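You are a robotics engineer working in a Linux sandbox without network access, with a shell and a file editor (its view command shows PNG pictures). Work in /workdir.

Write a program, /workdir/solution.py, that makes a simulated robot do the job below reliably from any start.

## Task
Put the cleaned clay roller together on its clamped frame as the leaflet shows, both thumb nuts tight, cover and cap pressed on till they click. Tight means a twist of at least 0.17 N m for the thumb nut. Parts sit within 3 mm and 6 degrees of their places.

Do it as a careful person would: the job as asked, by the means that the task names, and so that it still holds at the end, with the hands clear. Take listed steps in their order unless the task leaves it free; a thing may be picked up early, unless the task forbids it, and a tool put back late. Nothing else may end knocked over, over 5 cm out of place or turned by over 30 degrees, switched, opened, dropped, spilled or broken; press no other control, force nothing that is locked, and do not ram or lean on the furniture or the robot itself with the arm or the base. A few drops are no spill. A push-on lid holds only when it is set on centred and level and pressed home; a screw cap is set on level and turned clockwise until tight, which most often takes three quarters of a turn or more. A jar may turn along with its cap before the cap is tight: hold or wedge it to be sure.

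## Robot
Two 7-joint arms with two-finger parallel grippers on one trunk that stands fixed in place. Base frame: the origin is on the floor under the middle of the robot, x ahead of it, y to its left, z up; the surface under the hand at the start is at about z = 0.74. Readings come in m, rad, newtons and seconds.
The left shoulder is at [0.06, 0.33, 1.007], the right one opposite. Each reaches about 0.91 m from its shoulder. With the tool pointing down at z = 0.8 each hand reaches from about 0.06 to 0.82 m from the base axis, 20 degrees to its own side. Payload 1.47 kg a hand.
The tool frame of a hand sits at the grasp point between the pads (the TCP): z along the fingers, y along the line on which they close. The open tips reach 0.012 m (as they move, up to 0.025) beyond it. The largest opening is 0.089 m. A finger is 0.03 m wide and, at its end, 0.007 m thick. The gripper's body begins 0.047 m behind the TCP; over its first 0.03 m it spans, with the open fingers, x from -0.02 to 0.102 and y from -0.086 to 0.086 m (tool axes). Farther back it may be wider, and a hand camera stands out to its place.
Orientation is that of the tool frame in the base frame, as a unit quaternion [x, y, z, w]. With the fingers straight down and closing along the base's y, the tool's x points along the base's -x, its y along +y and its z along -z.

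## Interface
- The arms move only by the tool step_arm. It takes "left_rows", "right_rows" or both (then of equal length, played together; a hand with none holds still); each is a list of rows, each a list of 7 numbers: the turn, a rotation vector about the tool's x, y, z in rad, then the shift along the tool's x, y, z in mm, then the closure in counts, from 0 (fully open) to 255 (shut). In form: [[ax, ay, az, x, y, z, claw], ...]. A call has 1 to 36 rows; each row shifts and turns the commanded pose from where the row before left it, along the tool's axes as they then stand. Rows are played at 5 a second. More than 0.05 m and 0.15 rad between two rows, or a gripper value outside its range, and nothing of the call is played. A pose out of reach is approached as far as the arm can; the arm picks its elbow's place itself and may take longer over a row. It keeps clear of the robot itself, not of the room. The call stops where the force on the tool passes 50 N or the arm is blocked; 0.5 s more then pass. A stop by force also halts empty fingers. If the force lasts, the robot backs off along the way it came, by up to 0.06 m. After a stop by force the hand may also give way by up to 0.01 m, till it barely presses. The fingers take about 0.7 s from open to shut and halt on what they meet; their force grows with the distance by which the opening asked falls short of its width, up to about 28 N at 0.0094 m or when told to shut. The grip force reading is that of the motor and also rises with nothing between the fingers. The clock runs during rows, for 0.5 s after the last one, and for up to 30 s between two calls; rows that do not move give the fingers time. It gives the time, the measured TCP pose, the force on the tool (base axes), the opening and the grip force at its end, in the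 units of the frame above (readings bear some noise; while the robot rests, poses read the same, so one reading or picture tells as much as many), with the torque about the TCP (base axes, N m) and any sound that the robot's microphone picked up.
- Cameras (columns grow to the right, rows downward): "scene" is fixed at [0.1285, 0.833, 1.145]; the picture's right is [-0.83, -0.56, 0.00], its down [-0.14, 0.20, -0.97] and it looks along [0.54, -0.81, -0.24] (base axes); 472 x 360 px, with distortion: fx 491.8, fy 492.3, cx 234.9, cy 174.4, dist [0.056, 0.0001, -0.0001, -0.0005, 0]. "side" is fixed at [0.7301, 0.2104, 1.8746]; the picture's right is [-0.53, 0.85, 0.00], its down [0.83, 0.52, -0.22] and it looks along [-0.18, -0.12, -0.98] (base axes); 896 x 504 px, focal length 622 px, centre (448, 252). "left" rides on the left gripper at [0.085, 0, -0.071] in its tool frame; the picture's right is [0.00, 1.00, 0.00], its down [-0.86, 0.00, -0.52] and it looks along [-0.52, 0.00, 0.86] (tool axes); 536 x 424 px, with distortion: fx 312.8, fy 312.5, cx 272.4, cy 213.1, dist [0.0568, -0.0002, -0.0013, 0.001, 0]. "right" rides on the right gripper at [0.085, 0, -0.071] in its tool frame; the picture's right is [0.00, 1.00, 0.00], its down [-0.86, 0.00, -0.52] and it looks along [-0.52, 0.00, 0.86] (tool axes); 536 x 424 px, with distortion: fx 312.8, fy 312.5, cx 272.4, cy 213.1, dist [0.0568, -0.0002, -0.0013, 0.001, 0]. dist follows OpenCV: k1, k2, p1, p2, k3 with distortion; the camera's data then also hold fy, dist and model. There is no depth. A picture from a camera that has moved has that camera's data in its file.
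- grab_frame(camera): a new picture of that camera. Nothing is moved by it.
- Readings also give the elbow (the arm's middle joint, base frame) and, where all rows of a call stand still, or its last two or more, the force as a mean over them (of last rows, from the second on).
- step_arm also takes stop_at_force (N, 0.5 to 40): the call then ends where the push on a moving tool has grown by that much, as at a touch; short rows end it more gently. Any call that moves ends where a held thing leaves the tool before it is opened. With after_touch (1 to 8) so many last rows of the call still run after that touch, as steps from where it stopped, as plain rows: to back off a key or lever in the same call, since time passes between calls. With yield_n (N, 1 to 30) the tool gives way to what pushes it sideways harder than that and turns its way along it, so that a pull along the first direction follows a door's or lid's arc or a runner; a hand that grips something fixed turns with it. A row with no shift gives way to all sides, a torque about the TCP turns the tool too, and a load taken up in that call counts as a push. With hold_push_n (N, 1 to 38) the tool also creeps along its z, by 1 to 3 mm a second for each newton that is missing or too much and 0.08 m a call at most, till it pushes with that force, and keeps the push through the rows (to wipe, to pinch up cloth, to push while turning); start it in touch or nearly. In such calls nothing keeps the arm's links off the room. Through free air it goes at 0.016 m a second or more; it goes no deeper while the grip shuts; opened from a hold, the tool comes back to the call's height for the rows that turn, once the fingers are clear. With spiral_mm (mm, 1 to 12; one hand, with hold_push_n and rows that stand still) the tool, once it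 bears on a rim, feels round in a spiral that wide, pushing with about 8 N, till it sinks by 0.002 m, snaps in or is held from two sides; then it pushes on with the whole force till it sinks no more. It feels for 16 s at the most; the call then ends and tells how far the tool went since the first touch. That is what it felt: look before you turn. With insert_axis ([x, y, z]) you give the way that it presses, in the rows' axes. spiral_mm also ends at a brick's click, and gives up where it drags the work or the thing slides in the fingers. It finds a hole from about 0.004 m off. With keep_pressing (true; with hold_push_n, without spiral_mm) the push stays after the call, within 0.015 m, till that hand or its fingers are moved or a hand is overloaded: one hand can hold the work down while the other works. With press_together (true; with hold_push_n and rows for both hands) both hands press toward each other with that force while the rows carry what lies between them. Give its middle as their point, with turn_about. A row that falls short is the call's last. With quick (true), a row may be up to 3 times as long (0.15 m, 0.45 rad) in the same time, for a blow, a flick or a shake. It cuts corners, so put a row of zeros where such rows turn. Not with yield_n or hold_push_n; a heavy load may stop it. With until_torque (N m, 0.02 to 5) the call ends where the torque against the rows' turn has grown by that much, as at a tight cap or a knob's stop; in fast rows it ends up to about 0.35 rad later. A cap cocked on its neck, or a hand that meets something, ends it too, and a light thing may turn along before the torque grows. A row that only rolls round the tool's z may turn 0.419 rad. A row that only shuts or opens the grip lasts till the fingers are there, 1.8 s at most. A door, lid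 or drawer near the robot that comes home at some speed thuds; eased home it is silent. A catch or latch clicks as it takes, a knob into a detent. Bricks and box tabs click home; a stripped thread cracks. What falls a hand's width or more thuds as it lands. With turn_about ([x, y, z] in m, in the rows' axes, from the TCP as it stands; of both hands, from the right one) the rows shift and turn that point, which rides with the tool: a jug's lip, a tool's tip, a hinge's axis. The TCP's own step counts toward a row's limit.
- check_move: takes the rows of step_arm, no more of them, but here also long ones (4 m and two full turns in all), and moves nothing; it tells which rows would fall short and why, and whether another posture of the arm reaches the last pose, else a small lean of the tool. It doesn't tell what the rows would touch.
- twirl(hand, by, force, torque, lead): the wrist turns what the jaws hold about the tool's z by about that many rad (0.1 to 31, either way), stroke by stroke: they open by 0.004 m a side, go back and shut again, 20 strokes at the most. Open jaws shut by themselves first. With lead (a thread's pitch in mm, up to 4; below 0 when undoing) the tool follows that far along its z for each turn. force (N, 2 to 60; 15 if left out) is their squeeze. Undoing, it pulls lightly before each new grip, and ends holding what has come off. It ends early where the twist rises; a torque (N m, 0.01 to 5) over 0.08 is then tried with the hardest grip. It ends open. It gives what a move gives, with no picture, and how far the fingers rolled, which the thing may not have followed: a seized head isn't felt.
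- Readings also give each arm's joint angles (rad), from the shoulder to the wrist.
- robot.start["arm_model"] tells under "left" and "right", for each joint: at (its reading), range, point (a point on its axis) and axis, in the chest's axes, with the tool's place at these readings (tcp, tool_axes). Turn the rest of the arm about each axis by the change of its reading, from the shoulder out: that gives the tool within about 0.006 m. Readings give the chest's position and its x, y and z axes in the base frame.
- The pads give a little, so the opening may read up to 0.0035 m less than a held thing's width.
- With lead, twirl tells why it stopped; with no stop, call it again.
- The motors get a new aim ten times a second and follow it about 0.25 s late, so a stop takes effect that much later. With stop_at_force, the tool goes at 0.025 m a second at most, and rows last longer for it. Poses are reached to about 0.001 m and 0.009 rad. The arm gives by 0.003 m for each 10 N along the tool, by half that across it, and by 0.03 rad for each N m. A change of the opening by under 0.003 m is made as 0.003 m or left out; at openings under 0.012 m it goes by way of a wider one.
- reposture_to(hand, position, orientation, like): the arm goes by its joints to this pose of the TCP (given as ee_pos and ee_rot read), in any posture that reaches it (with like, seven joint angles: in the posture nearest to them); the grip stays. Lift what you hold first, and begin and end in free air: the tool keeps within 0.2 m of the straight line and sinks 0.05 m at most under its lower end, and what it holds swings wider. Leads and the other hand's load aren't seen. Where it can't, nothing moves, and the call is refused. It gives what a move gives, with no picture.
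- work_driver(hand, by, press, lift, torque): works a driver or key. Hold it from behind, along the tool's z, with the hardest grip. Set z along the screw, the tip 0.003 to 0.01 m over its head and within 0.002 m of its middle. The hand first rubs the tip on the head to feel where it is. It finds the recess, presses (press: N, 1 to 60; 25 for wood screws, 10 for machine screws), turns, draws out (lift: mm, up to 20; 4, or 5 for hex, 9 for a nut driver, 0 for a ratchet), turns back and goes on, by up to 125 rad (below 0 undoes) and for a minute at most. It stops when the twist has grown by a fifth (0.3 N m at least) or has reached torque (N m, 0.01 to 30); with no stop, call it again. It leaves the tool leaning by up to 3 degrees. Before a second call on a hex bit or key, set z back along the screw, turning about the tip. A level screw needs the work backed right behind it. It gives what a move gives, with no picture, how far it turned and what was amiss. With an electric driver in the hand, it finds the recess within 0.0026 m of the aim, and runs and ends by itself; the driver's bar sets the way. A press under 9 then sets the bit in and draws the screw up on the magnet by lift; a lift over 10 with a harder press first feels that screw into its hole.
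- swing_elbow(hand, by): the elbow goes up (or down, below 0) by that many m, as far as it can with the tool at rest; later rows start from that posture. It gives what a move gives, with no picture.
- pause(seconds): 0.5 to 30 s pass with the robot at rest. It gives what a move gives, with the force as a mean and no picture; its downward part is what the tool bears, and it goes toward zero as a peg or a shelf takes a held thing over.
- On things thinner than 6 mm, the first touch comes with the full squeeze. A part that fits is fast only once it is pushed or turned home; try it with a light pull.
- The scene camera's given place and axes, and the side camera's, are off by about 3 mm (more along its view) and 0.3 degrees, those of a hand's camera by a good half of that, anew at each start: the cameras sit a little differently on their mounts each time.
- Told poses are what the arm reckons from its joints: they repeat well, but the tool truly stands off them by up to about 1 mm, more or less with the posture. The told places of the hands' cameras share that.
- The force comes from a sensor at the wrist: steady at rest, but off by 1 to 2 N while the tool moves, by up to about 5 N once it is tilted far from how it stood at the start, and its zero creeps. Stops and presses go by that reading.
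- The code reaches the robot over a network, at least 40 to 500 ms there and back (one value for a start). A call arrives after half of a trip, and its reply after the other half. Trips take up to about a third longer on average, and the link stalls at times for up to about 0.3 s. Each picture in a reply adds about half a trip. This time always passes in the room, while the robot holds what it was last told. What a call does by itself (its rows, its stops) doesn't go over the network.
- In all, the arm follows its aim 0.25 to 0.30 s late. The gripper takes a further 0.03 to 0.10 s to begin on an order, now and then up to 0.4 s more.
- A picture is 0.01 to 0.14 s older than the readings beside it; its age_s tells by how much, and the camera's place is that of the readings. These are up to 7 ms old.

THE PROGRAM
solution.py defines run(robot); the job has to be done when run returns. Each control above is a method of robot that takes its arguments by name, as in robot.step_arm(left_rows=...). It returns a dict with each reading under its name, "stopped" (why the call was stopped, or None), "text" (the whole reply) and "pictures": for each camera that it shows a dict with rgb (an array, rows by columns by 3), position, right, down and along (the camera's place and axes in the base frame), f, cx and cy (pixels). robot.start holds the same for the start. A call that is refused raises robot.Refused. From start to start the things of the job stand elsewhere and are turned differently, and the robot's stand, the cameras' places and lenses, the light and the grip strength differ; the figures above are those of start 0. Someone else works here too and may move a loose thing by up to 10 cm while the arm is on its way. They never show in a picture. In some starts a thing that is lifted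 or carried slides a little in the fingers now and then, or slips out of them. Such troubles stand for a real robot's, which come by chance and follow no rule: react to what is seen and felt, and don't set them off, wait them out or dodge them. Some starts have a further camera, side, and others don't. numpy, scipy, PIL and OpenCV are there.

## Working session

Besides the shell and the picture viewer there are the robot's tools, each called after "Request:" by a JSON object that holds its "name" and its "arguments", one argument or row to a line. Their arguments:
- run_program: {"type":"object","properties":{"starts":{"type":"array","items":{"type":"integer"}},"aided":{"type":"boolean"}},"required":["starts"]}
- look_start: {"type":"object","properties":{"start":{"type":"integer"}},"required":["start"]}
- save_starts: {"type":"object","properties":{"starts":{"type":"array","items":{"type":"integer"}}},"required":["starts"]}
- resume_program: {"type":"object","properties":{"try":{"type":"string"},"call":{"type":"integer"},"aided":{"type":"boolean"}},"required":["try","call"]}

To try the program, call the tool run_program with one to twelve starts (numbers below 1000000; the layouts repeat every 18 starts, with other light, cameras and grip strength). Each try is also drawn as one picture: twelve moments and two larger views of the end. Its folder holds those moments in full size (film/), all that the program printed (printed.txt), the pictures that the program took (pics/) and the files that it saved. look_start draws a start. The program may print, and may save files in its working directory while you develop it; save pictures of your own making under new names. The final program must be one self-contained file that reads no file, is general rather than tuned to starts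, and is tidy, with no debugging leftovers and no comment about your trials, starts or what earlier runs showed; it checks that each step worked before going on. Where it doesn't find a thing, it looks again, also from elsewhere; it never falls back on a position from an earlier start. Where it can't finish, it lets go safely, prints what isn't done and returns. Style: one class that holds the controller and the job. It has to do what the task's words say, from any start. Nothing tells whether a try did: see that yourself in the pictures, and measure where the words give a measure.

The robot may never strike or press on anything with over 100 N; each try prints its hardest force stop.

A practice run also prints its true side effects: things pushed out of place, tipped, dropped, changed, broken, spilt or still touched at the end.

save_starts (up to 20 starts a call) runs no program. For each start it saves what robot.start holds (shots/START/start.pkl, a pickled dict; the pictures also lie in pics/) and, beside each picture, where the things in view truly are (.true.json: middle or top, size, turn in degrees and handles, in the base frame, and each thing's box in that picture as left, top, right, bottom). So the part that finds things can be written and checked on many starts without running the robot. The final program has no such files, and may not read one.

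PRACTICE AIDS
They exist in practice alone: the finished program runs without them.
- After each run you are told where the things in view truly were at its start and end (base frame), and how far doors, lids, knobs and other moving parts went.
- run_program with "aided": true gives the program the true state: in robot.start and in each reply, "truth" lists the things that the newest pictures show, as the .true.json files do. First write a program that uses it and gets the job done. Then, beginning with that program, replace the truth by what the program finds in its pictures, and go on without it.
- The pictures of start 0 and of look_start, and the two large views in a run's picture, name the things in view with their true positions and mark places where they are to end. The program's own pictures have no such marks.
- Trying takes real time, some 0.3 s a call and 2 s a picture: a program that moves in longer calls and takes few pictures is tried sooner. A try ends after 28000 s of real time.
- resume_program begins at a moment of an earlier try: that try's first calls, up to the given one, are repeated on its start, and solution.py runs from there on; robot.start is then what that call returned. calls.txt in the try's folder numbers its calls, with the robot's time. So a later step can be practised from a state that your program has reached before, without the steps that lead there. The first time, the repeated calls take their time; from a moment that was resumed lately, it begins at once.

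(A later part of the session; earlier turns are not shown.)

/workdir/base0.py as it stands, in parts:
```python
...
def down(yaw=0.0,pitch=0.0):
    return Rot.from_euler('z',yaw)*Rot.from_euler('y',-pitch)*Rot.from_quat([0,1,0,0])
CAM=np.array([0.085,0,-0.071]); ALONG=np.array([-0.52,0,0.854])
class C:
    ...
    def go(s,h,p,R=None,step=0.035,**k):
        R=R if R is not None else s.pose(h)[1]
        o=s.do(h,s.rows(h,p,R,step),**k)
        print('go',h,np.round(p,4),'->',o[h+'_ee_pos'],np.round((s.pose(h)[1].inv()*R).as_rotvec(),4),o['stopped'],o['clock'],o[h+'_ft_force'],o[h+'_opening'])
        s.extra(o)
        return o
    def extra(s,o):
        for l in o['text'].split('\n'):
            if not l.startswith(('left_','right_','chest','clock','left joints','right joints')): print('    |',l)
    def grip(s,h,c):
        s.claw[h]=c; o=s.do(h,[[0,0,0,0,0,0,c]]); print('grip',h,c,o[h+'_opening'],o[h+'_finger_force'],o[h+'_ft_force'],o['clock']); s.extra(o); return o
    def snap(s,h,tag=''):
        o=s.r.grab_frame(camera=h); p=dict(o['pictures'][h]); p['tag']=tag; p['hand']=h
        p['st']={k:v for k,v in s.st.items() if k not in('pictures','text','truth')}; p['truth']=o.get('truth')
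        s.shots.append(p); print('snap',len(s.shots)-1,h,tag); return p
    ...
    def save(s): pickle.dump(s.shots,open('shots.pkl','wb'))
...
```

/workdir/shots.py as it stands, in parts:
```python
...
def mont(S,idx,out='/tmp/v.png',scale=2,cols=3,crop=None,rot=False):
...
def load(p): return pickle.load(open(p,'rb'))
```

View /tmp/a.png

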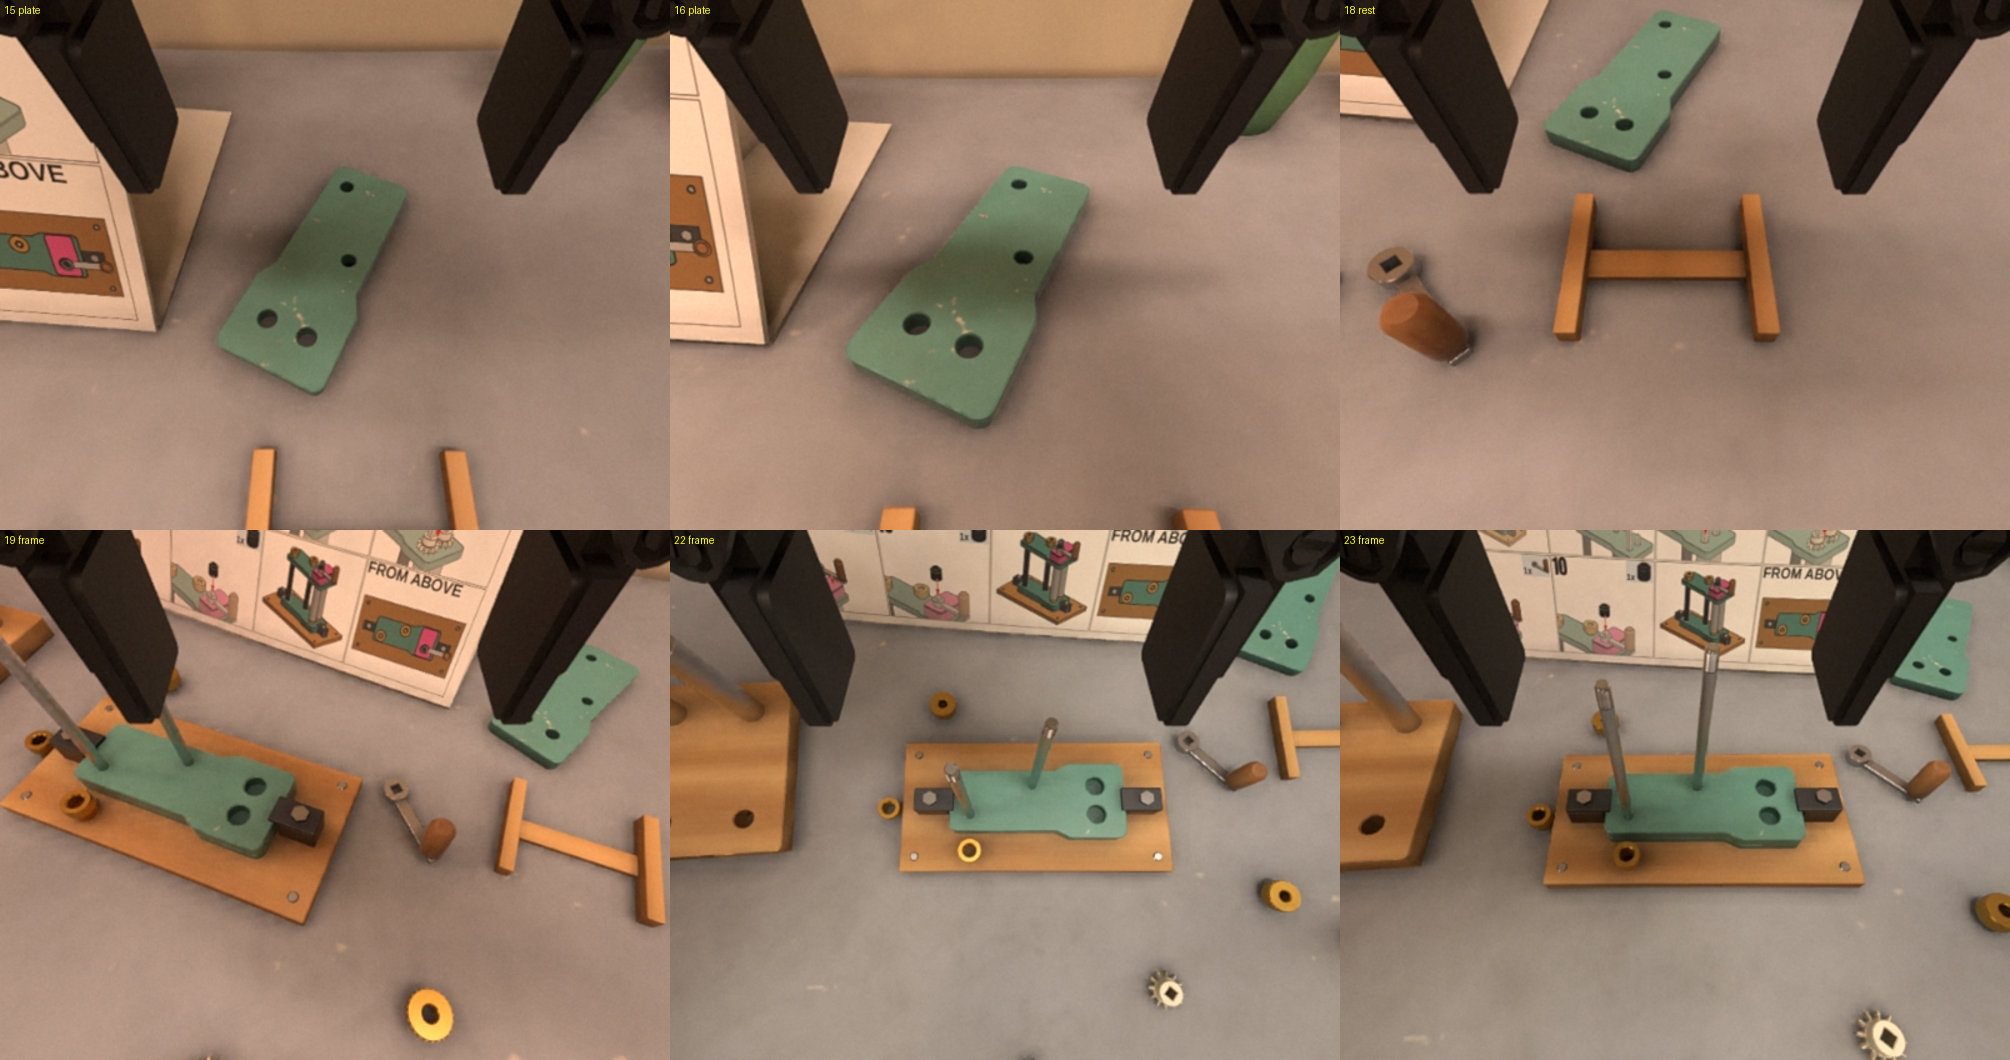

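View /tmp/b.png

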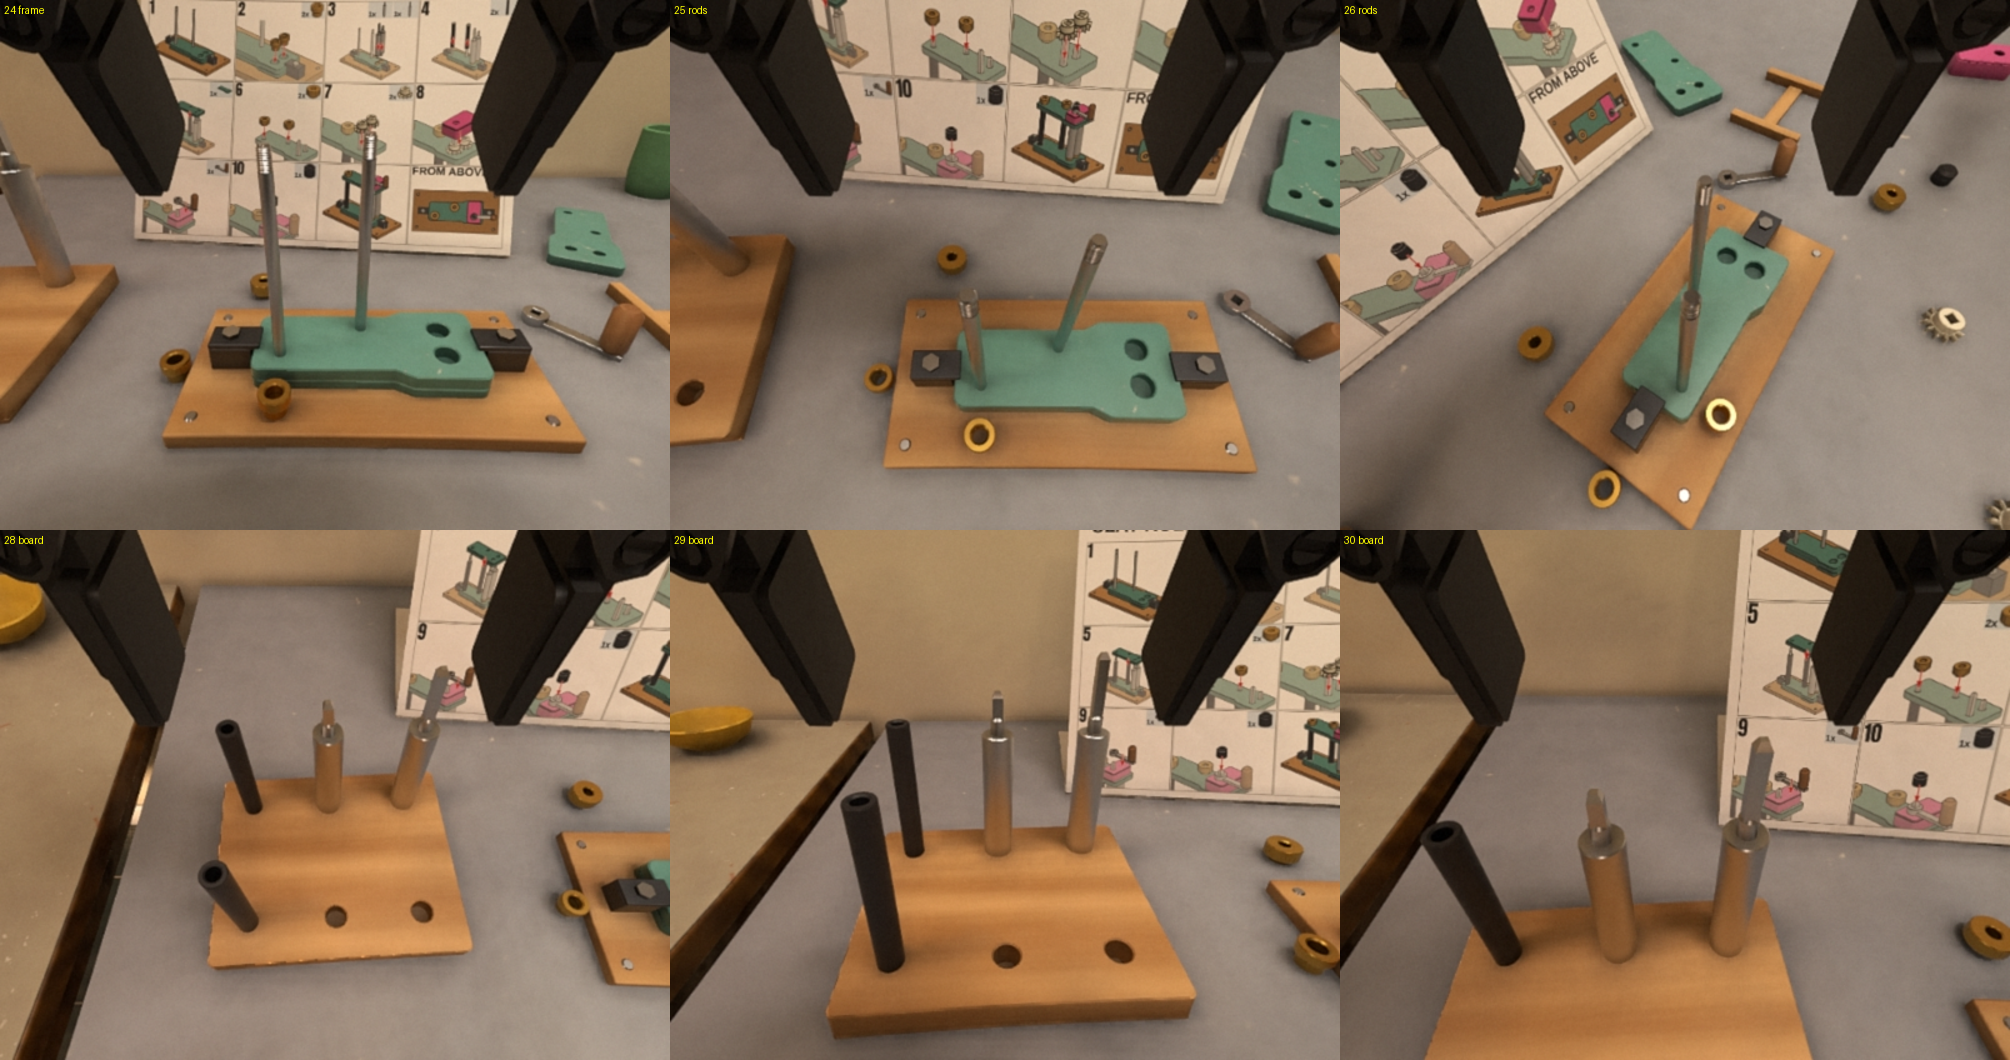

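```bash
cd /workdir; cat > geo.py <<'E'
import numpy as np, cv2
from PIL import Image, ImageDraw
class Cam:
    def __init__(s,p):
        s.rgb=p['rgb']; s.t=np.array(p['position'],float)
        R=np.array([p['right'],p['down'],p['along']],float).T
        u,_,v=np.linalg.svd(R); s.R=u@v
        s.K=np.array([[p['f'],0,p['cx']],[0,p.get('fy',p['f']),p['cy']],[0,0,1.]]); s.d=np.array(p.get('dist',np.zeros(5)),float)
    def proj(s,P):
        P=np.asarray(P,float); q=(P.reshape(-1,3)-s.t)@s.R
        x=q[:,0]/q[:,2]; y=q[:,1]/q[:,2]; r=x*x+y*y; k1,k2,p1,p2,k3=s.d
        g=1+k1*r+k2*r*r+k3*r**3
        u=x*g+2*p1*x*y+p2*(r+2*x*x); v=y*g+p1*(r+2*y*y)+2*p2*x*y
        return np.stack([u*s.K[0,0]+s.K[0,2],v*s.K[1,1]+s.K[1,2]],-1).reshape(P.shape[:-1]+(2,))
    def ray(s,uv):
        n=cv2.undistortPoints(np.asarray(uv,float).reshape(-1,1,2),s.K,s.d).reshape(-1,2)
        d=np.c_[n,np.ones(len(n))]@s.R.T
        return d/np.linalg.norm(d,axis=1,keepdims=True)
    def onz(s,uv,z):
        d=s.ray(uv); return s.t+d*((z-s.t[2])/d[:,2])[:,None]
def ortho(cam,o,ex,ey,xr,yr,res):
    xs=np.arange(xr[0],xr[1],res); ys=np.arange(yr[1],yr[0],-res)
    P=np.array(o)+xs[None,:,None]*np.array(ex)+ys[:,None,None]*np.array(ey)
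    uv=cam.proj(P).astype(np.float32)
    return cv2.remap(cam.rgb,uv[...,0],uv[...,1],cv2.INTER_CUBIC)
def grid(img,xr,yr,res,step=0.01,gain=1.0,label=''):
    im=Image.fromarray(np.clip(img*gain,0,255).astype(np.uint8)); d=ImageDraw.Draw(im,'RGBA')
    for k in range(int(np.ceil(xr[0]/step)),int(xr[1]/step)+1):
        x=(k*step-xr[0])/res; d.line([(x,0),(x,im.height)],fill=(0,255,255,60)); d.text((x+1,1),f'{k*step*1000:.0f}',fill=(255,255,0))
    for k in range(int(np.ceil(yr[0]/step)),int(yr[1]/step)+1):
        y=(yr[1]-k*step)/res; d.line([(0,y),(im.width,y)],fill=(0,255,255,60)); d.text((1,y+1),f'{k*step*1000:.0f}',fill=(255,255,0))
    d.text((30,14),label,fill=(255,255,255))
    return im
def tile(ims,cols,out='/tmp/v.png'):
    ims=[Image.fromarray(i) if isinstance(i,np.ndarray) else i for i in ims]
    w=max(i.width for i in ims);h=max(i.height for i in ims); cols=min(cols,len(ims))
    M=Image.new('RGB',(w*cols,h*((len(ims)+cols-1)//cols)))
    for k,im in enumerate(ims): M.paste(im,((k%cols)*w,(k//cols)*h))
    M.save(out)
def tri(cams,uvs):
    A=np.zeros((3,3));b=np.zeros(3)
    for c,uv in zip(cams,uvs):
        d=c.ray(uv)[0]; M=np.eye(3)-np.outer(d,d); A+=M; b+=M@c.t
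    P=np.linalg.solve(A,b)
    return P,[np.round(c.proj(P)-uv,1).tolist() for c,uv in zip(cams,uvs)]
E
python3 -c "
from geo import *; from shots import *
S=load('runs/003_start0/shots.pkl')
C=[Cam(s) for s in S]
def px(x,y,k): return [535.5-(x-670*(k%3))/1.25,423.5-(y-530*(k//3))/1.25]
print(tri([C[22],C[23],C[24],C[25],C[26]],[px(1096,815,4),px(1768,816,5),px(447,356,0),px(1143,386,1),px(1754,270,2)]))
print(tri([C[22],C[23],C[24],C[25],C[26]],[px(1095,786,4),px(1766,788,5),px(438,330,0),px(1136,349,1),px(1726,256,2)]))
print(tri([C[22],C[23],C[24],C[25],C[26]],[px(1051,722,4),px(1712,649,5),px(371,134,0),px(1099,240,1),px(1705,180,2)]))
print(tri([C[22],C[23],C[24],C[25],C[26]],[px(951,768,4),px(1602,686,5),px(262,141,0),px(968,296,1),px(1692,298,2)]))
print(tri([C[22],C[23],C[24],C[25],C[26]],[px(929,798,4),px(1585,798,5),px(231,331,0),px(931,363,1),px(1635,419,2)]))
print(tri([C[22],C[23],C[24],C[25],C[26]],[px(1158,856,4),px(1845,867,5),px(553,421,0),px(1232,449,1),px(1816,253,2)]))
xr=(-0.125,0.125);yr=(-0.07,0.07);res=0.00028
ims=[grid(ortho(C[i],[0.6,0.05,z],[0,-1,0],[1,0,0],xr,yr,res),xr,yr,res,label=f'{i} z={z}') for i,z in ((25,0.776),(25,0.752),(22,0.776),(24,0.776))]
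tile(ims,2)
"
cat base0.py > solution.py; cat >> solution.py <<'E'
def horiz(h):
    # fingers level, pointing to the other side, closing along base x, camera on top
    s=1 if h=='right' else -1
    z=np.array([0,s,0.]); x=np.array([0,0,1.]); return Rot.from_matrix(np.array([x,np.cross(z,x),z]).T)
def run(robot):
    c=C(robot)
    c.go('right',[0.45,-0.3,1.05],down())
    c.go('left',[0.45,0.3,1.05],down())
    # right camera looks level toward the left hand
    for h in ('left','right'):
        for k in (0,80,160,200,255):
            c.grip(h,k); c.snap(h,f'claw{k}')
        c.grip(h,0)
    R=down(np.pi/2,0.9)
    z=R.apply([0,0,1]); 
    R=Rot.from_euler('x',1.02)*down(-np.pi/2)*Rot.from_euler('z',0)
    print(R.as_matrix())
    R=down(-np.pi/2,-np.pi/2-0.547)
    print(R.as_matrix(), R.apply(ALONG))
    def view(t,d,tag):
        p=np.array(t)-R.apply(CAM+ALONG*d); c.go('right',p,R); c.snap('right',tag)
    c.go('right',[0.45,-0.2,1.1],down(-np.pi/2,-0.8))
    c.go('left',[0.45,0.1,1.05],down())
    view([0.45,0.1,1.12],0.33,'hand side')
    c.go('left',[0.45,0.1,1.05],down(np.pi/2))
    for k in (0,100,180,255):
        c.grip('left',k); c.snap('right',f'hand back {k}')
    view([0.45,0.1,1.06],0.2,'hand back near')
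    for k in (180,100,0):
        c.grip('left',k); c.snap('right',f'hand back {k}')
    view([0.45,0.1,1.12],0.33,'hand back')
    c.go('left',[0.45,0.1,1.05],down())
    c.grip('left',255)
    view([0.45,0.1,1.06],0.2,'hand side near')
    view([0.45,0.1,1.2],0.33,'hand side high')
    c.save()
E
```

```text
(array([ 0.58270863, -0.00658489,  0.77031857]), [[-0.2, 0.9], [-0.9, 0.2], [0.9, 0.1], [0.1, -0.8], [-0.3, -0.5]])
(array([ 0.60801462, -0.00717843,  0.77006034]), [[-0.1, 0.6], [0.4, 0.2], [0.5, -0.5], [-0.3, -0.8], [-0.4, 0.5]])
(array([0.6080946 , 0.04776058, 0.9039896 ]), [[-0.7, 0.1], [-0.5, 1.5], [0.8, -0.2], [-0.4, -0.8], [0.1, -1.1]])
(array([0.58169724, 0.10108673, 0.90513996]), [[0.4, -0.5], [0.4, 2.1], [-0.4, -1.6], [0.5, -0.4], [-0.7, 0.8]])
(array([0.59500919, 0.13423785, 0.77859397]), [[-0.5, 0.2], [0.8, 0.8], [0.0, -0.6], [-0.1, -0.4], [-0.3, 0.0]])
(array([ 0.54893674, -0.06181498,  0.75321209]), [[-0.1, 0.0], [0.0, 0.4], [0.1, -0.1], [-0.4, -0.6], [0.1, -0.2]])
```

View /tmp/v.png

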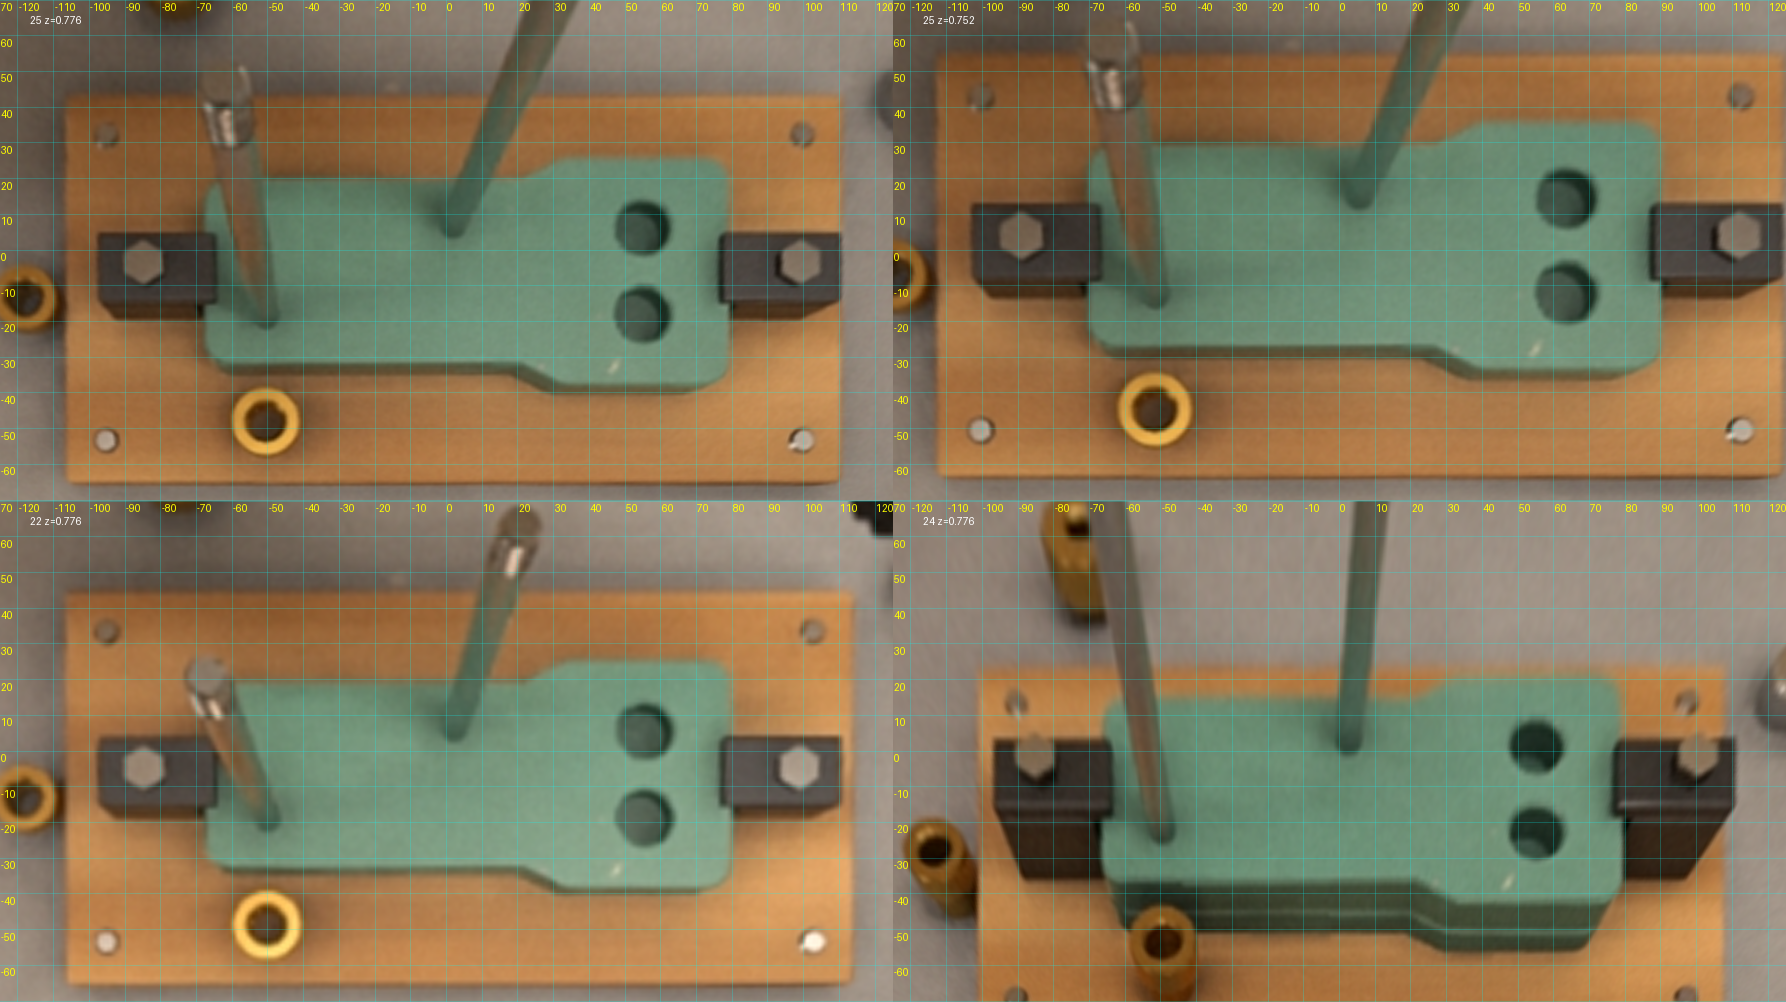

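Request:
{"name": "run_program", "arguments": {
  "starts": [0],
  "aided": true
}}

```text
start 0: the program ran to its end; ended at 67 s after 53 calls; force stops 0; side effects: none; picture: runs/005_start0/film.png
truly, at the start (base frame, m): roller bush middle [0.552, 0.102, 0.76], turned -6.0 degrees; long roller middle [0.681, 0.303, 0.83], turned -87.0 degrees; roller gear middle [0.441, -0.059, 0.748], turned 142.0 degrees; roller bush middle [0.591, 0.176, 0.748], turned -121.0 degrees; short roller middle [0.677, 0.37, 0.818], turned -87.0 degrees; roller gear middle [0.376, 0.053, 0.748], turned 137.0 degrees; spacer tube middle [0.673, 0.437, 0.815], turned -87.0 degrees; spacer tube middle [0.573, 0.431, 0.815], turned -87.0 degrees; roller side plate middle [0.806, -0.219, 0.746], turned 154.0 degrees; roller hand crank middle [0.637, -0.121, 0.761], turned -136.0 degrees; thumb nut middle [0.516, -0.161, 0.748], turned -40.0 degrees; thumb nut middle [0.693, 0.131, 0.748], turned 160.0 degrees; gear cover middle [0.431, -0.361, 0.75], turned -80.0 degrees; shaft cap middle [0.481, -0.219, 0.748], turned -44.0 degrees; roller parts board middle [0.627, 0.365, 0.76], turned -87.0 degrees
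truly, at the end (base frame, m): roller bush middle [0.552, 0.102, 0.76], turned -6.0 degrees; long roller middle [0.681, 0.303, 0.83], turned -87.0 degrees; roller gear middle [0.441, -0.059, 0.748], turned 142.0 degrees; roller bush middle [0.591, 0.176, 0.748], turned -121.0 degrees; short roller middle [0.677, 0.37, 0.818], turned -87.0 degrees; roller gear middle [0.376, 0.053, 0.748], turned 137.0 degrees; spacer tube middle [0.673, 0.437, 0.815], turned -87.0 degrees; spacer tube middle [0.573, 0.431, 0.815], turned -87.0 degrees; roller side plate middle [0.806, -0.219, 0.746], turned 154.0 degrees; roller hand crank middle [0.637, -0.121, 0.761], turned -136.0 degrees; thumb nut middle [0.516, -0.161, 0.748], turned -40.0 degrees; thumb nut middle [0.693, 0.131, 0.748], turned 160.0 degrees; gear cover middle [0.431, -0.361, 0.75], turned -80.0 degrees; shaft cap middle [0.481, -0.219, 0.748], turned -44.0 degrees; roller parts board middle [0.627, 0.365, 0.76], turned -87.0 degrees
] 14.5
grip right 0 0.0888 0.0 [0.1, -0.2, -0.1] 15.6
snap 5 right claw0
grip right 80 0.0608 0.1 [0.1, -0.1, -0.1] 17.3
snap 6 right claw80
grip right 160 0.0328 0.0 [0.2, -0.1, 0.1] 19.3
snap 7 right claw160
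grip right 200 0.0188 0.1 [0.2, -0.2, -0.1] 21.2
snap 8 right claw200
grip right 255 0.0 22.5 [0.2, -0.2, -0.1] 23.2
snap 9 right claw255
grip right 0 0.0888 0.2 [0.2, -0.2, 0.0] 25.3
[[-1.94289029e-16  1.00000000e+00  0.00000000e+00]
 [ 5.23365951e-01  1.38777878e-16  8.52108022e-01]
 [ 8.52108022e-01  1.66533454e-16 -5.23365951e-01]]
[[ 1.11022302e-16  1.00000000e+00 -1.11022302e-16]
 [-5.20127307e-01  1.11022302e-16  8.54088745e-01]
 [ 8.54088745e-01 -1.11022302e-16  5.20127307e-01]] [-1.52544644e-16  9.99857988e-01  6.25728529e-05]
go right [ 0.45 -0.2   1.1 ] -> [0.4508, -0.1994, 1.1008] [ 0.0011  0.0043 -0.0026] None 29.2 [0.2, -1.2, 1.0] 0.0888
go left [0.45 0.1  1.05] -> [0.4504, 0.0999, 1.0505] [0.002 0.    0.   ] None 31.3 [0.2, 0.3, 0.0] 0.0888
go right [ 0.45   -0.1251  1.0843] -> [0.4511, -0.1254, 1.0845] [ 0.0032 -0.0009 -0.0002] None 34.6 [-0.7, -2.9, -1.5] 0.0888
snap 10 right hand side
go left [0.45 0.1  1.05] -> [0.45, 0.1006, 1.0508] [ 0.0042 -0.0014  0.0028] None 38.8 [0.1, 0.0, 0.0] 0.0888
grip left 0 0.0888 0.0 [0.2, 0.1, 0.0] 39.8
snap 11 right hand back 0
grip left 100 0.054 0.1 [0.0, 0.1, 0.0] 41.7
snap 12 right hand back 100
grip left 180 0.026 0.1 [0.1, 0.2, 0.0] 43.7
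snap 13 right hand back 180
grip left 255 0.0 22.5 [0.1, 0.0, 0.0] 45.4
snap 14 right hand back 255
go right [0.45   0.0049 1.0243] -> [0.4508, 0.0052, 1.0241] [ 0.0021 -0.0048  0.0037] None 47.8 [-0.8, -3.3, -1.8] 0.0888
snap 15 right hand back near
grip left 180 0.026 0.1 [0.2, 0.0, 0.1] 49.8
snap 16 right hand back 180
grip left 100 0.054 0.1 [0.1, 0.1, 0.1] 51.8
snap 17 right hand back 100
grip left 0 0.0888 0.1 [0.1, 0.1, 0.1] 53.8
snap 18 right hand back 0
go right [ 0.45   -0.1251  1.0843] -> [0.4495, -0.1255, 1.0845] [-0.0018  0.0054  0.0026] None 56.1 [-0.8, -3.3, -1.3] 0.0888
snap 19 right hand back
go left [0.45 0.1  1.05] -> [0.4501, 0.0999, 1.0491] [ 0.006 -0.004  0.   ] None 60.3 [0.0, 0.2, 0.1] 0.0888
grip left 255 0.0 23.1 [0.1, 0.2, 0.2] 62.0
go right [0.45   0.0049 1.0243] -> [0.4496, 0.0045, 1.0243] [-0.0044 -0.0022  0.0008] None 63.8 [-0.7, -3.2, -1.3] 0.0888
snap 20 right hand side near
go right [ 0.45   -0.1251  1.1643] -> [0.4507, -0.1252, 1.1643] [ 0.0032 -0.0009 -0.0002] None 66.5 [-0.8, -3.3, -1.8] 0.0888
snap 21 right hand side high
```

```bash
cd /workdir; python3 -c "
from geo import *; from shots import *
S=load('runs/005_start0/shots.pkl')
from scipy.spatial.transform import Rotation as Rot
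ims=[]
for i,ax,xr,yr,res in ((10,0,(-0.08,0.14),(-0.04,0.24),0.0005),(21,0,(-0.08,0.14),(0.04,0.32),0.0005),(11,1,(-0.11,0.11),(-0.04,0.24),0.0005),(13,1,(-0.11,0.11),(-0.04,0.24),0.0005),(20,0,(-0.055,0.055),(-0.04,0.10),0.00025),(16,1,(-0.055,0.055),(-0.04,0.10),0.00025),(17,1,(-0.055,0.055),(-0.04,0.10),0.00025),(18,1,(-0.02,0.09),(-0.04,0.10),0.00025)):
    st=S[i]['st']; R=Rot.from_quat(st['left_ee_rot']).as_matrix()
    ims.append(grid(ortho(Cam(S[i]),st['left_ee_pos'],R[:,ax],-R[:,2],xr,yr,res),xr,yr,res,0.02 if res>0.0003 else 0.01,1.4,f'{i}'))
tile(ims,4)
mont(S,range(5),'/tmp/a.png',0.7,5)
"
```

```text
(no output)
```

View /tmp/v.png

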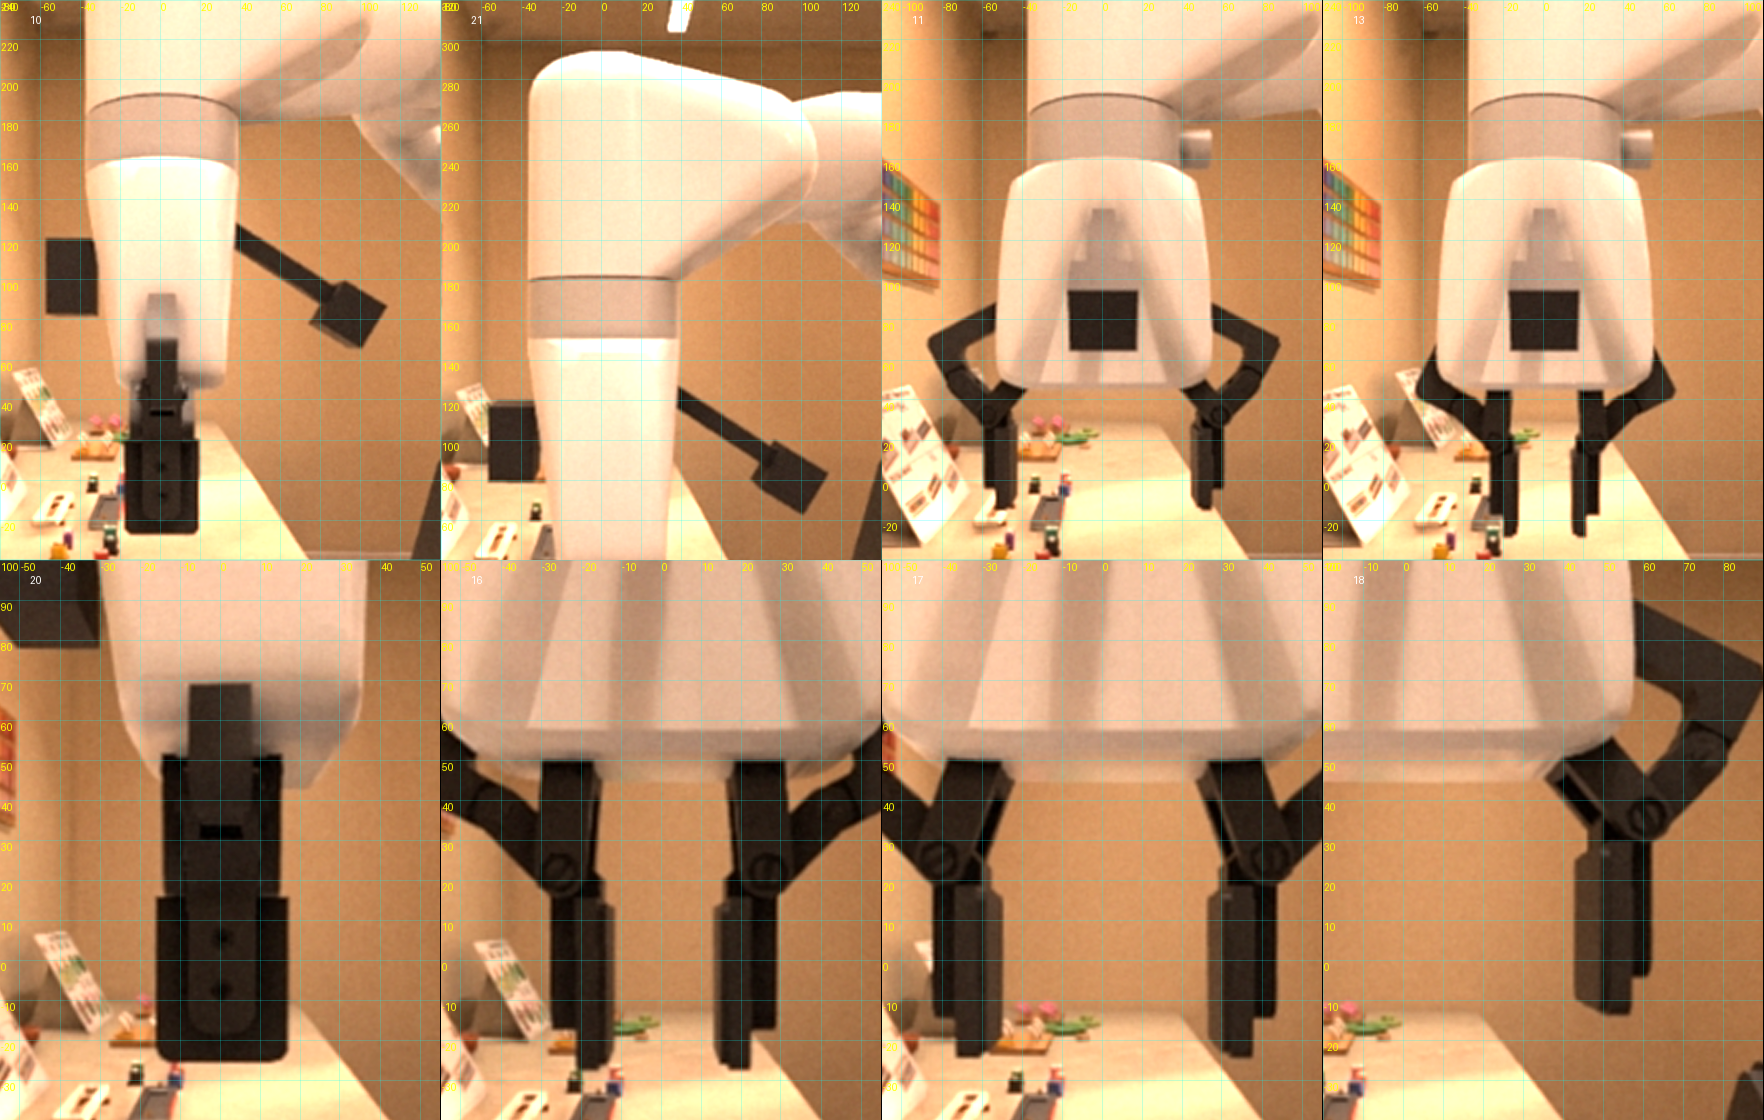

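View /tmp/a.png

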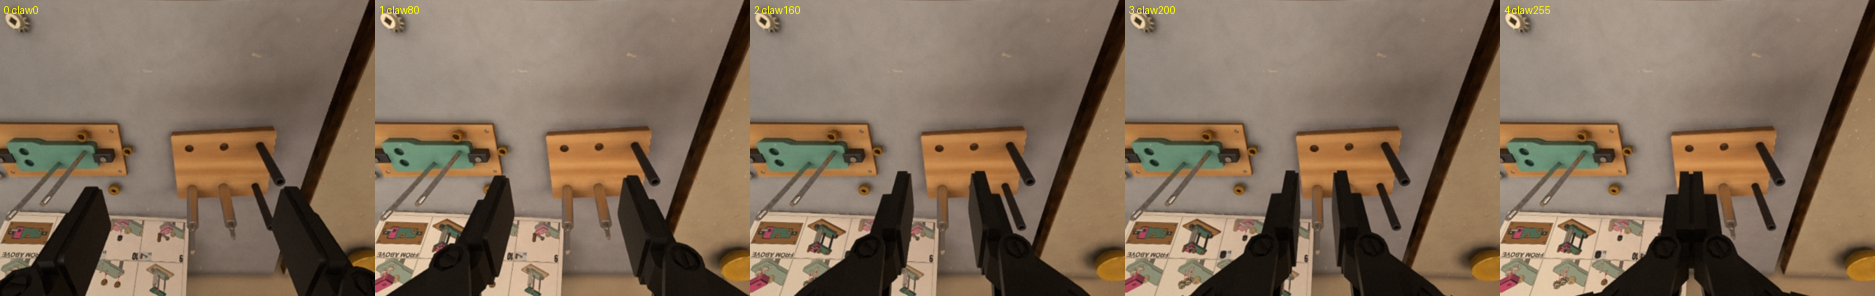

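```bash
cd /workdir; cat >> base0.py <<'E'
def tip(w): return (-30+np.sqrt(3025-((w*1000-17.8)/2)**2))/1000
def cnt(w): return int(np.clip(round((0.0888-w)/0.00035),0,255))
def repo(c,h,p,R,like=None):
    k={} if like is None else {'like':list(map(float,like))}
    o=c.r.reposture_to(hand=h,position=list(map(float,p)),orientation=list(map(float,R.as_quat())),**k); c.st.update(o)
    print('repo',h,o[h+'_ee_pos'],o[h+'_joint angles'],o['clock']); c.extra(o)
E
cat base0.py > solution.py; cat >> solution.py <<'E'
def run(robot):
    c=C(robot)
    def show(h,v,name,xy,ztip,w,yaw=0,zc=0.0,d=0.13,lift=0.06,more=()):
        # pick
        z=ztip+tip(w); c.claw[h]=cnt(w+0.016)
        c.go(h,[*xy,1.02],down(yaw)); c.go(h,[*xy,z+0.03]); c.snap(h,name+' pre')
        c.go(h,[*xy,z],step=0.01,stop_at_force=10)
        c.grip(h,255); c.snap(h,name+' held'); c.go(h,[*xy,1.02],step=0.02); c.snap(h,name+' lifted')
        s=1 if h=='left' else -1
        t=np.array([0.45,0.0,1.02]); Rv=down(s*np.pi/2,np.pi/2-0.547)
        for (R,off,dd) in [(down(s*np.pi/2),zc,d),(down(s*np.pi/2,-0.8),zc,d)]+[(down(s*np.pi/2+a,b),o,e) for a,b,o,e in more]:
            tt=t+[0,s*(dd-0.13),0]
            c.go(h,tt+[0,s*0.1,0]-R.apply([0,0,tip(w)+off]),R)
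            c.go(h,tt-R.apply([0,0,tip(w)+off]),R); c.snap(v,name)
        c.go(h,[0.45,s*0.15,1.1],down(s*0.8))
        c.go(h,[*xy,1.02],down(yaw)); c.go(h,[*xy,z+0.025]); c.go(h,[*xy,z],step=0.01,stop_at_force=6); c.grip(h,cnt(w+0.016)); c.go(h,[*xy,1.02])
    t=np.array([0.45,0.0,1.02])
    c.go('left',[0.45,0.35,1.05],down()); c.go('right',[0.45,-0.3,1.1],down())
    Rv=down(np.pi/2,np.pi/2-0.547); p=t-Rv.apply(CAM+ALONG*0.13)
    repo(c,'right',p,Rv)
    show('left','right','bush',(0.552,0.102),0.762,0.019,0.0,0.0) if 0 else None
    show('left','right','nut',(0.693,0.131),0.748,0.024)
    show('left','right','gear',(0.376,0.053),0.749,0.019)
    show('left','right','bush',(0.591,0.176),0.751,0.019,np.pi/2)
    show('left','right','tube',(0.573,0.431),0.85,0.015,0,0.08,0.16)
    show('left','right','short',(0.677,0.370),0.80,0.022,0,0.0,0.2) if 0 else None
    c.save()
    c.go('right',p+[0,-0.15,0.05]); c.go('left',[0.45,0.35,1.1],down())
    repo(c,'right',[0.45,-0.3,1.1],down(),[0.609, -0.325, -0.435, 1.957, -0.136, 1.484, -2.937])
    Rv=down(-np.pi/2,np.pi/2-0.547); p=t-Rv.apply(CAM+ALONG*0.13)
    repo(c,'left',p,Rv)
    show('right','left','cap',(0.481,-0.219),0.747,0.018)
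    show('right','left','crank',(0.637+0.0275*np.cos(np.radians(-136)),-0.121+0.0275*np.sin(np.radians(-136))),0.76,0.018,np.radians(-136+90),0.02,0.16)
    c.save()
    tr=[t for t in c.st['truth'] if t['name']=='gear cover']; print(tr)
    c.go('right',[0.431,-0.361,0.80],down()); tr=[t for t in c.snap('right')['truth'] if t['name']=='gear cover']; print(tr)
    c.go('right',[0.431,-0.361,0.79],down()); tr=[t for t in c.snap('right')['truth'] if t['name']=='gear cover']; print(tr)
    c.go('right',[0.431,-0.361,0.9],down()); tr=[t for t in c.snap('right')['truth'] if t['name']=='gear cover']; print(tr)
    show('right','left','cover',tr[0]['centre'][:2],0.75,0.037,np.radians(tr[0]['yaw']+90-0),0.0,0.15,more=[(0,-1.3,0,0.15)])
    c.save()
E
```

```text
(no output)
```

Request:
{"name": "run_program", "arguments": {
  "starts": [0],
  "aided": true
}}

```text
start 0: the program ran to its end; ended at 291 s after 156 calls; force stops 0; side effects: none; picture: runs/006_start0/film.png
truly, at the start (base frame, m): roller bush middle [0.552, 0.102, 0.76], turned -6.0 degrees; long roller middle [0.681, 0.303, 0.83], turned -87.0 degrees; roller gear middle [0.441, -0.059, 0.748], turned 142.0 degrees; roller bush middle [0.591, 0.176, 0.748], turned -121.0 degrees; short roller middle [0.677, 0.37, 0.818], turned -87.0 degrees; roller gear middle [0.376, 0.053, 0.748], turned 137.0 degrees; spacer tube middle [0.673, 0.437, 0.815], turned -87.0 degrees; spacer tube middle [0.573, 0.431, 0.815], turned -87.0 degrees; roller side plate middle [0.806, -0.219, 0.746], turned 154.0 degrees; roller hand crank middle [0.637, -0.121, 0.761], turned -136.0 degrees; thumb nut middle [0.516, -0.161, 0.748], turned -40.0 degrees; thumb nut middle [0.693, 0.131, 0.748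], turned 160.0 degrees; gear cover middle [0.431, -0.361, 0.75], turned -80.0 degrees; shaft cap middle [0.481, -0.219, 0.748], turned -44.0 degrees; roller parts board middle [0.627, 0.365, 0.76], turned -87.0 degrees
truly, at the end (base frame, m): roller bush middle [0.552, 0.102, 0.76], turned -6.0 degrees; long roller middle [0.681, 0.303, 0.83], turned -87.0 degrees; roller gear middle [0.441, -0.059, 0.748], turned 142.0 degrees; roller bush middle [0.591, 0.176, 0.748], turned -121.0 degrees; short roller middle [0.677, 0.37, 0.818], turned -87.0 degrees; roller gear middle [0.376, 0.054, 0.748], turned 138.0 degrees; spacer tube middle [0.673, 0.437, 0.815], turned -87.0 degrees; spacer tube middle [0.574, 0.431, 0.815], turned -87.0 degrees; roller side plate middle [0.806, -0.219, 0.746], turned 154.0 degrees; roller hand crank middle [0.637, -0.122, 0.761], turned -136.0 degrees; thumb nut middle [0.516, -0.161, 0.748], turned -40.0 degrees; thumb nut middle [0.693, 0.131, 0.748], turned 160.0 degrees; gear cover middle [0.432, -0.361, 0.75], turned -80.0 degrees; shaft cap middle [0.481, -0.219, 0.748], turned -44.0 degrees; cheek rest middle [0.66, -0.235, 0.746], turned -90.0 degrees; wrapped clay bar middle [0.485, -0.66, 0.749], turned -82.0 degrees

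snap 31 right 
[{'name': 'gear cover', 'centre': [0.431, -0.361, 0.75], 'size': [0.037, 0.062, 0.021], 'yaw': -80.0, 'tilt': 0, 'foot_top_z': [0.74, 0.761]}]
go right [ 0.431 -0.361  0.9  ] -> [0.4321, -0.3612, 0.8997] [ 0.002  0.004 -0.004] None 248.9 [0.0, -0.1, -0.1] 0.0336
snap 32 right 
[{'name': 'gear cover', 'centre': [0.431, -0.361, 0.75], 'size': [0.037, 0.062, 0.021], 'yaw': -80.0, 'tilt': 0, 'foot_top_z': [0.74, 0.761]}]
go right [ 0.431 -0.361  1.02 ] -> [0.4315, -0.3604, 1.02] [-0.0013 -0.0081 -0.0023] None 251.1 [-0.1, 0.3, 0.0] 0.0536
go right [ 0.431  -0.361   0.8042] -> [0.4316, -0.3606, 0.8046] [-0.0016 -0.0042 -0.004 ] None 253.3 [0.0, 0.4, 0.4] 0.0536
snap 33 right cover pre
go right [ 0.431  -0.361   0.7742] -> [0.4312, -0.3608, 0.7742] [-0.0002  0.002  -0.    ] None 255.9 [-0.2, 0.0, 0.3] 0.0536
grip right 255 0.0372 27.2 [0.1, 0.1, 0.0] 257.8
snap 34 right cover held
go right [ 0.431 -0.361  1.02 ] -> [0.4301, -0.3625, 1.0197] [-0.     0.     0.002] None 261.7 [0.1, -0.1, -0.4] 0.0372
snap 35 right cover lifted
go right [ 0.45   -0.12    1.0442] -> [0.4504, -0.1196, 1.0445] [ 0.0028 -0.0028  0.0071] None 266.1 [0.0, 0.0, -0.2] 0.0372
go right [ 0.45   -0.02    1.0442] -> [0.4514, -0.0237, 1.0423] [-0.0014 -0.0099 -0.0028] None 267.6 [0.1, -8.5, -2.0] 0.0372
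snap 36 left cover
go right [ 0.45   -0.1373  1.0368] -> [0.4483, -0.1341, 1.0395] [0.0045 0.0088 0.0003] None 270.6 [-0.2, -0.9, 0.5] 0.0372
go right [ 0.45   -0.0373  1.0368] -> [0.45, -0.0373, 1.0364] [ 0.0019  0.0025 -0.0008] None 272.1 [0.1, -1.4, 0.8] 0.0372
snap 37 left cover
go right [ 0.45   -0.1433  1.0265] -> [0.4498, -0.1426, 1.0267] [ 0.0012 -0.     -0.0062] None 274.4 [-0.2, -1.7, 0.2] 0.0372
go right [ 0.45   -0.0433  1.0265] -> [0.4499, -0.0441, 1.0262] [-0.004  -0.004   0.0005] None 275.9 [0.2, -1.7, 0.5] 0.0372
snap 38 left cover
go right [ 0.45 -0.15  1.1 ] -> [0.4497, -0.1495, 1.1017] [ 0.0031  0.0074 -0.003 ] None 279.9 [0.1, 0.0, -0.2] 0.0372
go right [ 0.431 -0.361  1.02 ] -> [0.4317, -0.3606, 1.0195] [ 0.0003 -0.004   0.0037] None 282.6 [-0.3, 0.0, -0.2] 0.0372
go right [ 0.431  -0.361   0.7992] -> [0.4306, -0.3621, 0.7988] [-0.002  -0.0002 -0.004 ] None 284.9 [0.2, 0.1, -0.1] 0.0372
go right [ 0.431  -0.361   0.7742] -> [0.4311, -0.3599, 0.7742] [0. 0. 0.] None 286.8 [0.1, 0.0, 0.1] 0.0372
grip right 102 0.0532 0.1 [0.0, -0.1, 0.0] 288.0
go right [ 0.431 -0.361  1.02 ] -> [0.4314, -0.3614, 1.0199] [0.002  0.0002 0.002 ] None 290.7 [0.1, -0.1, 0.0] 0.0532
```

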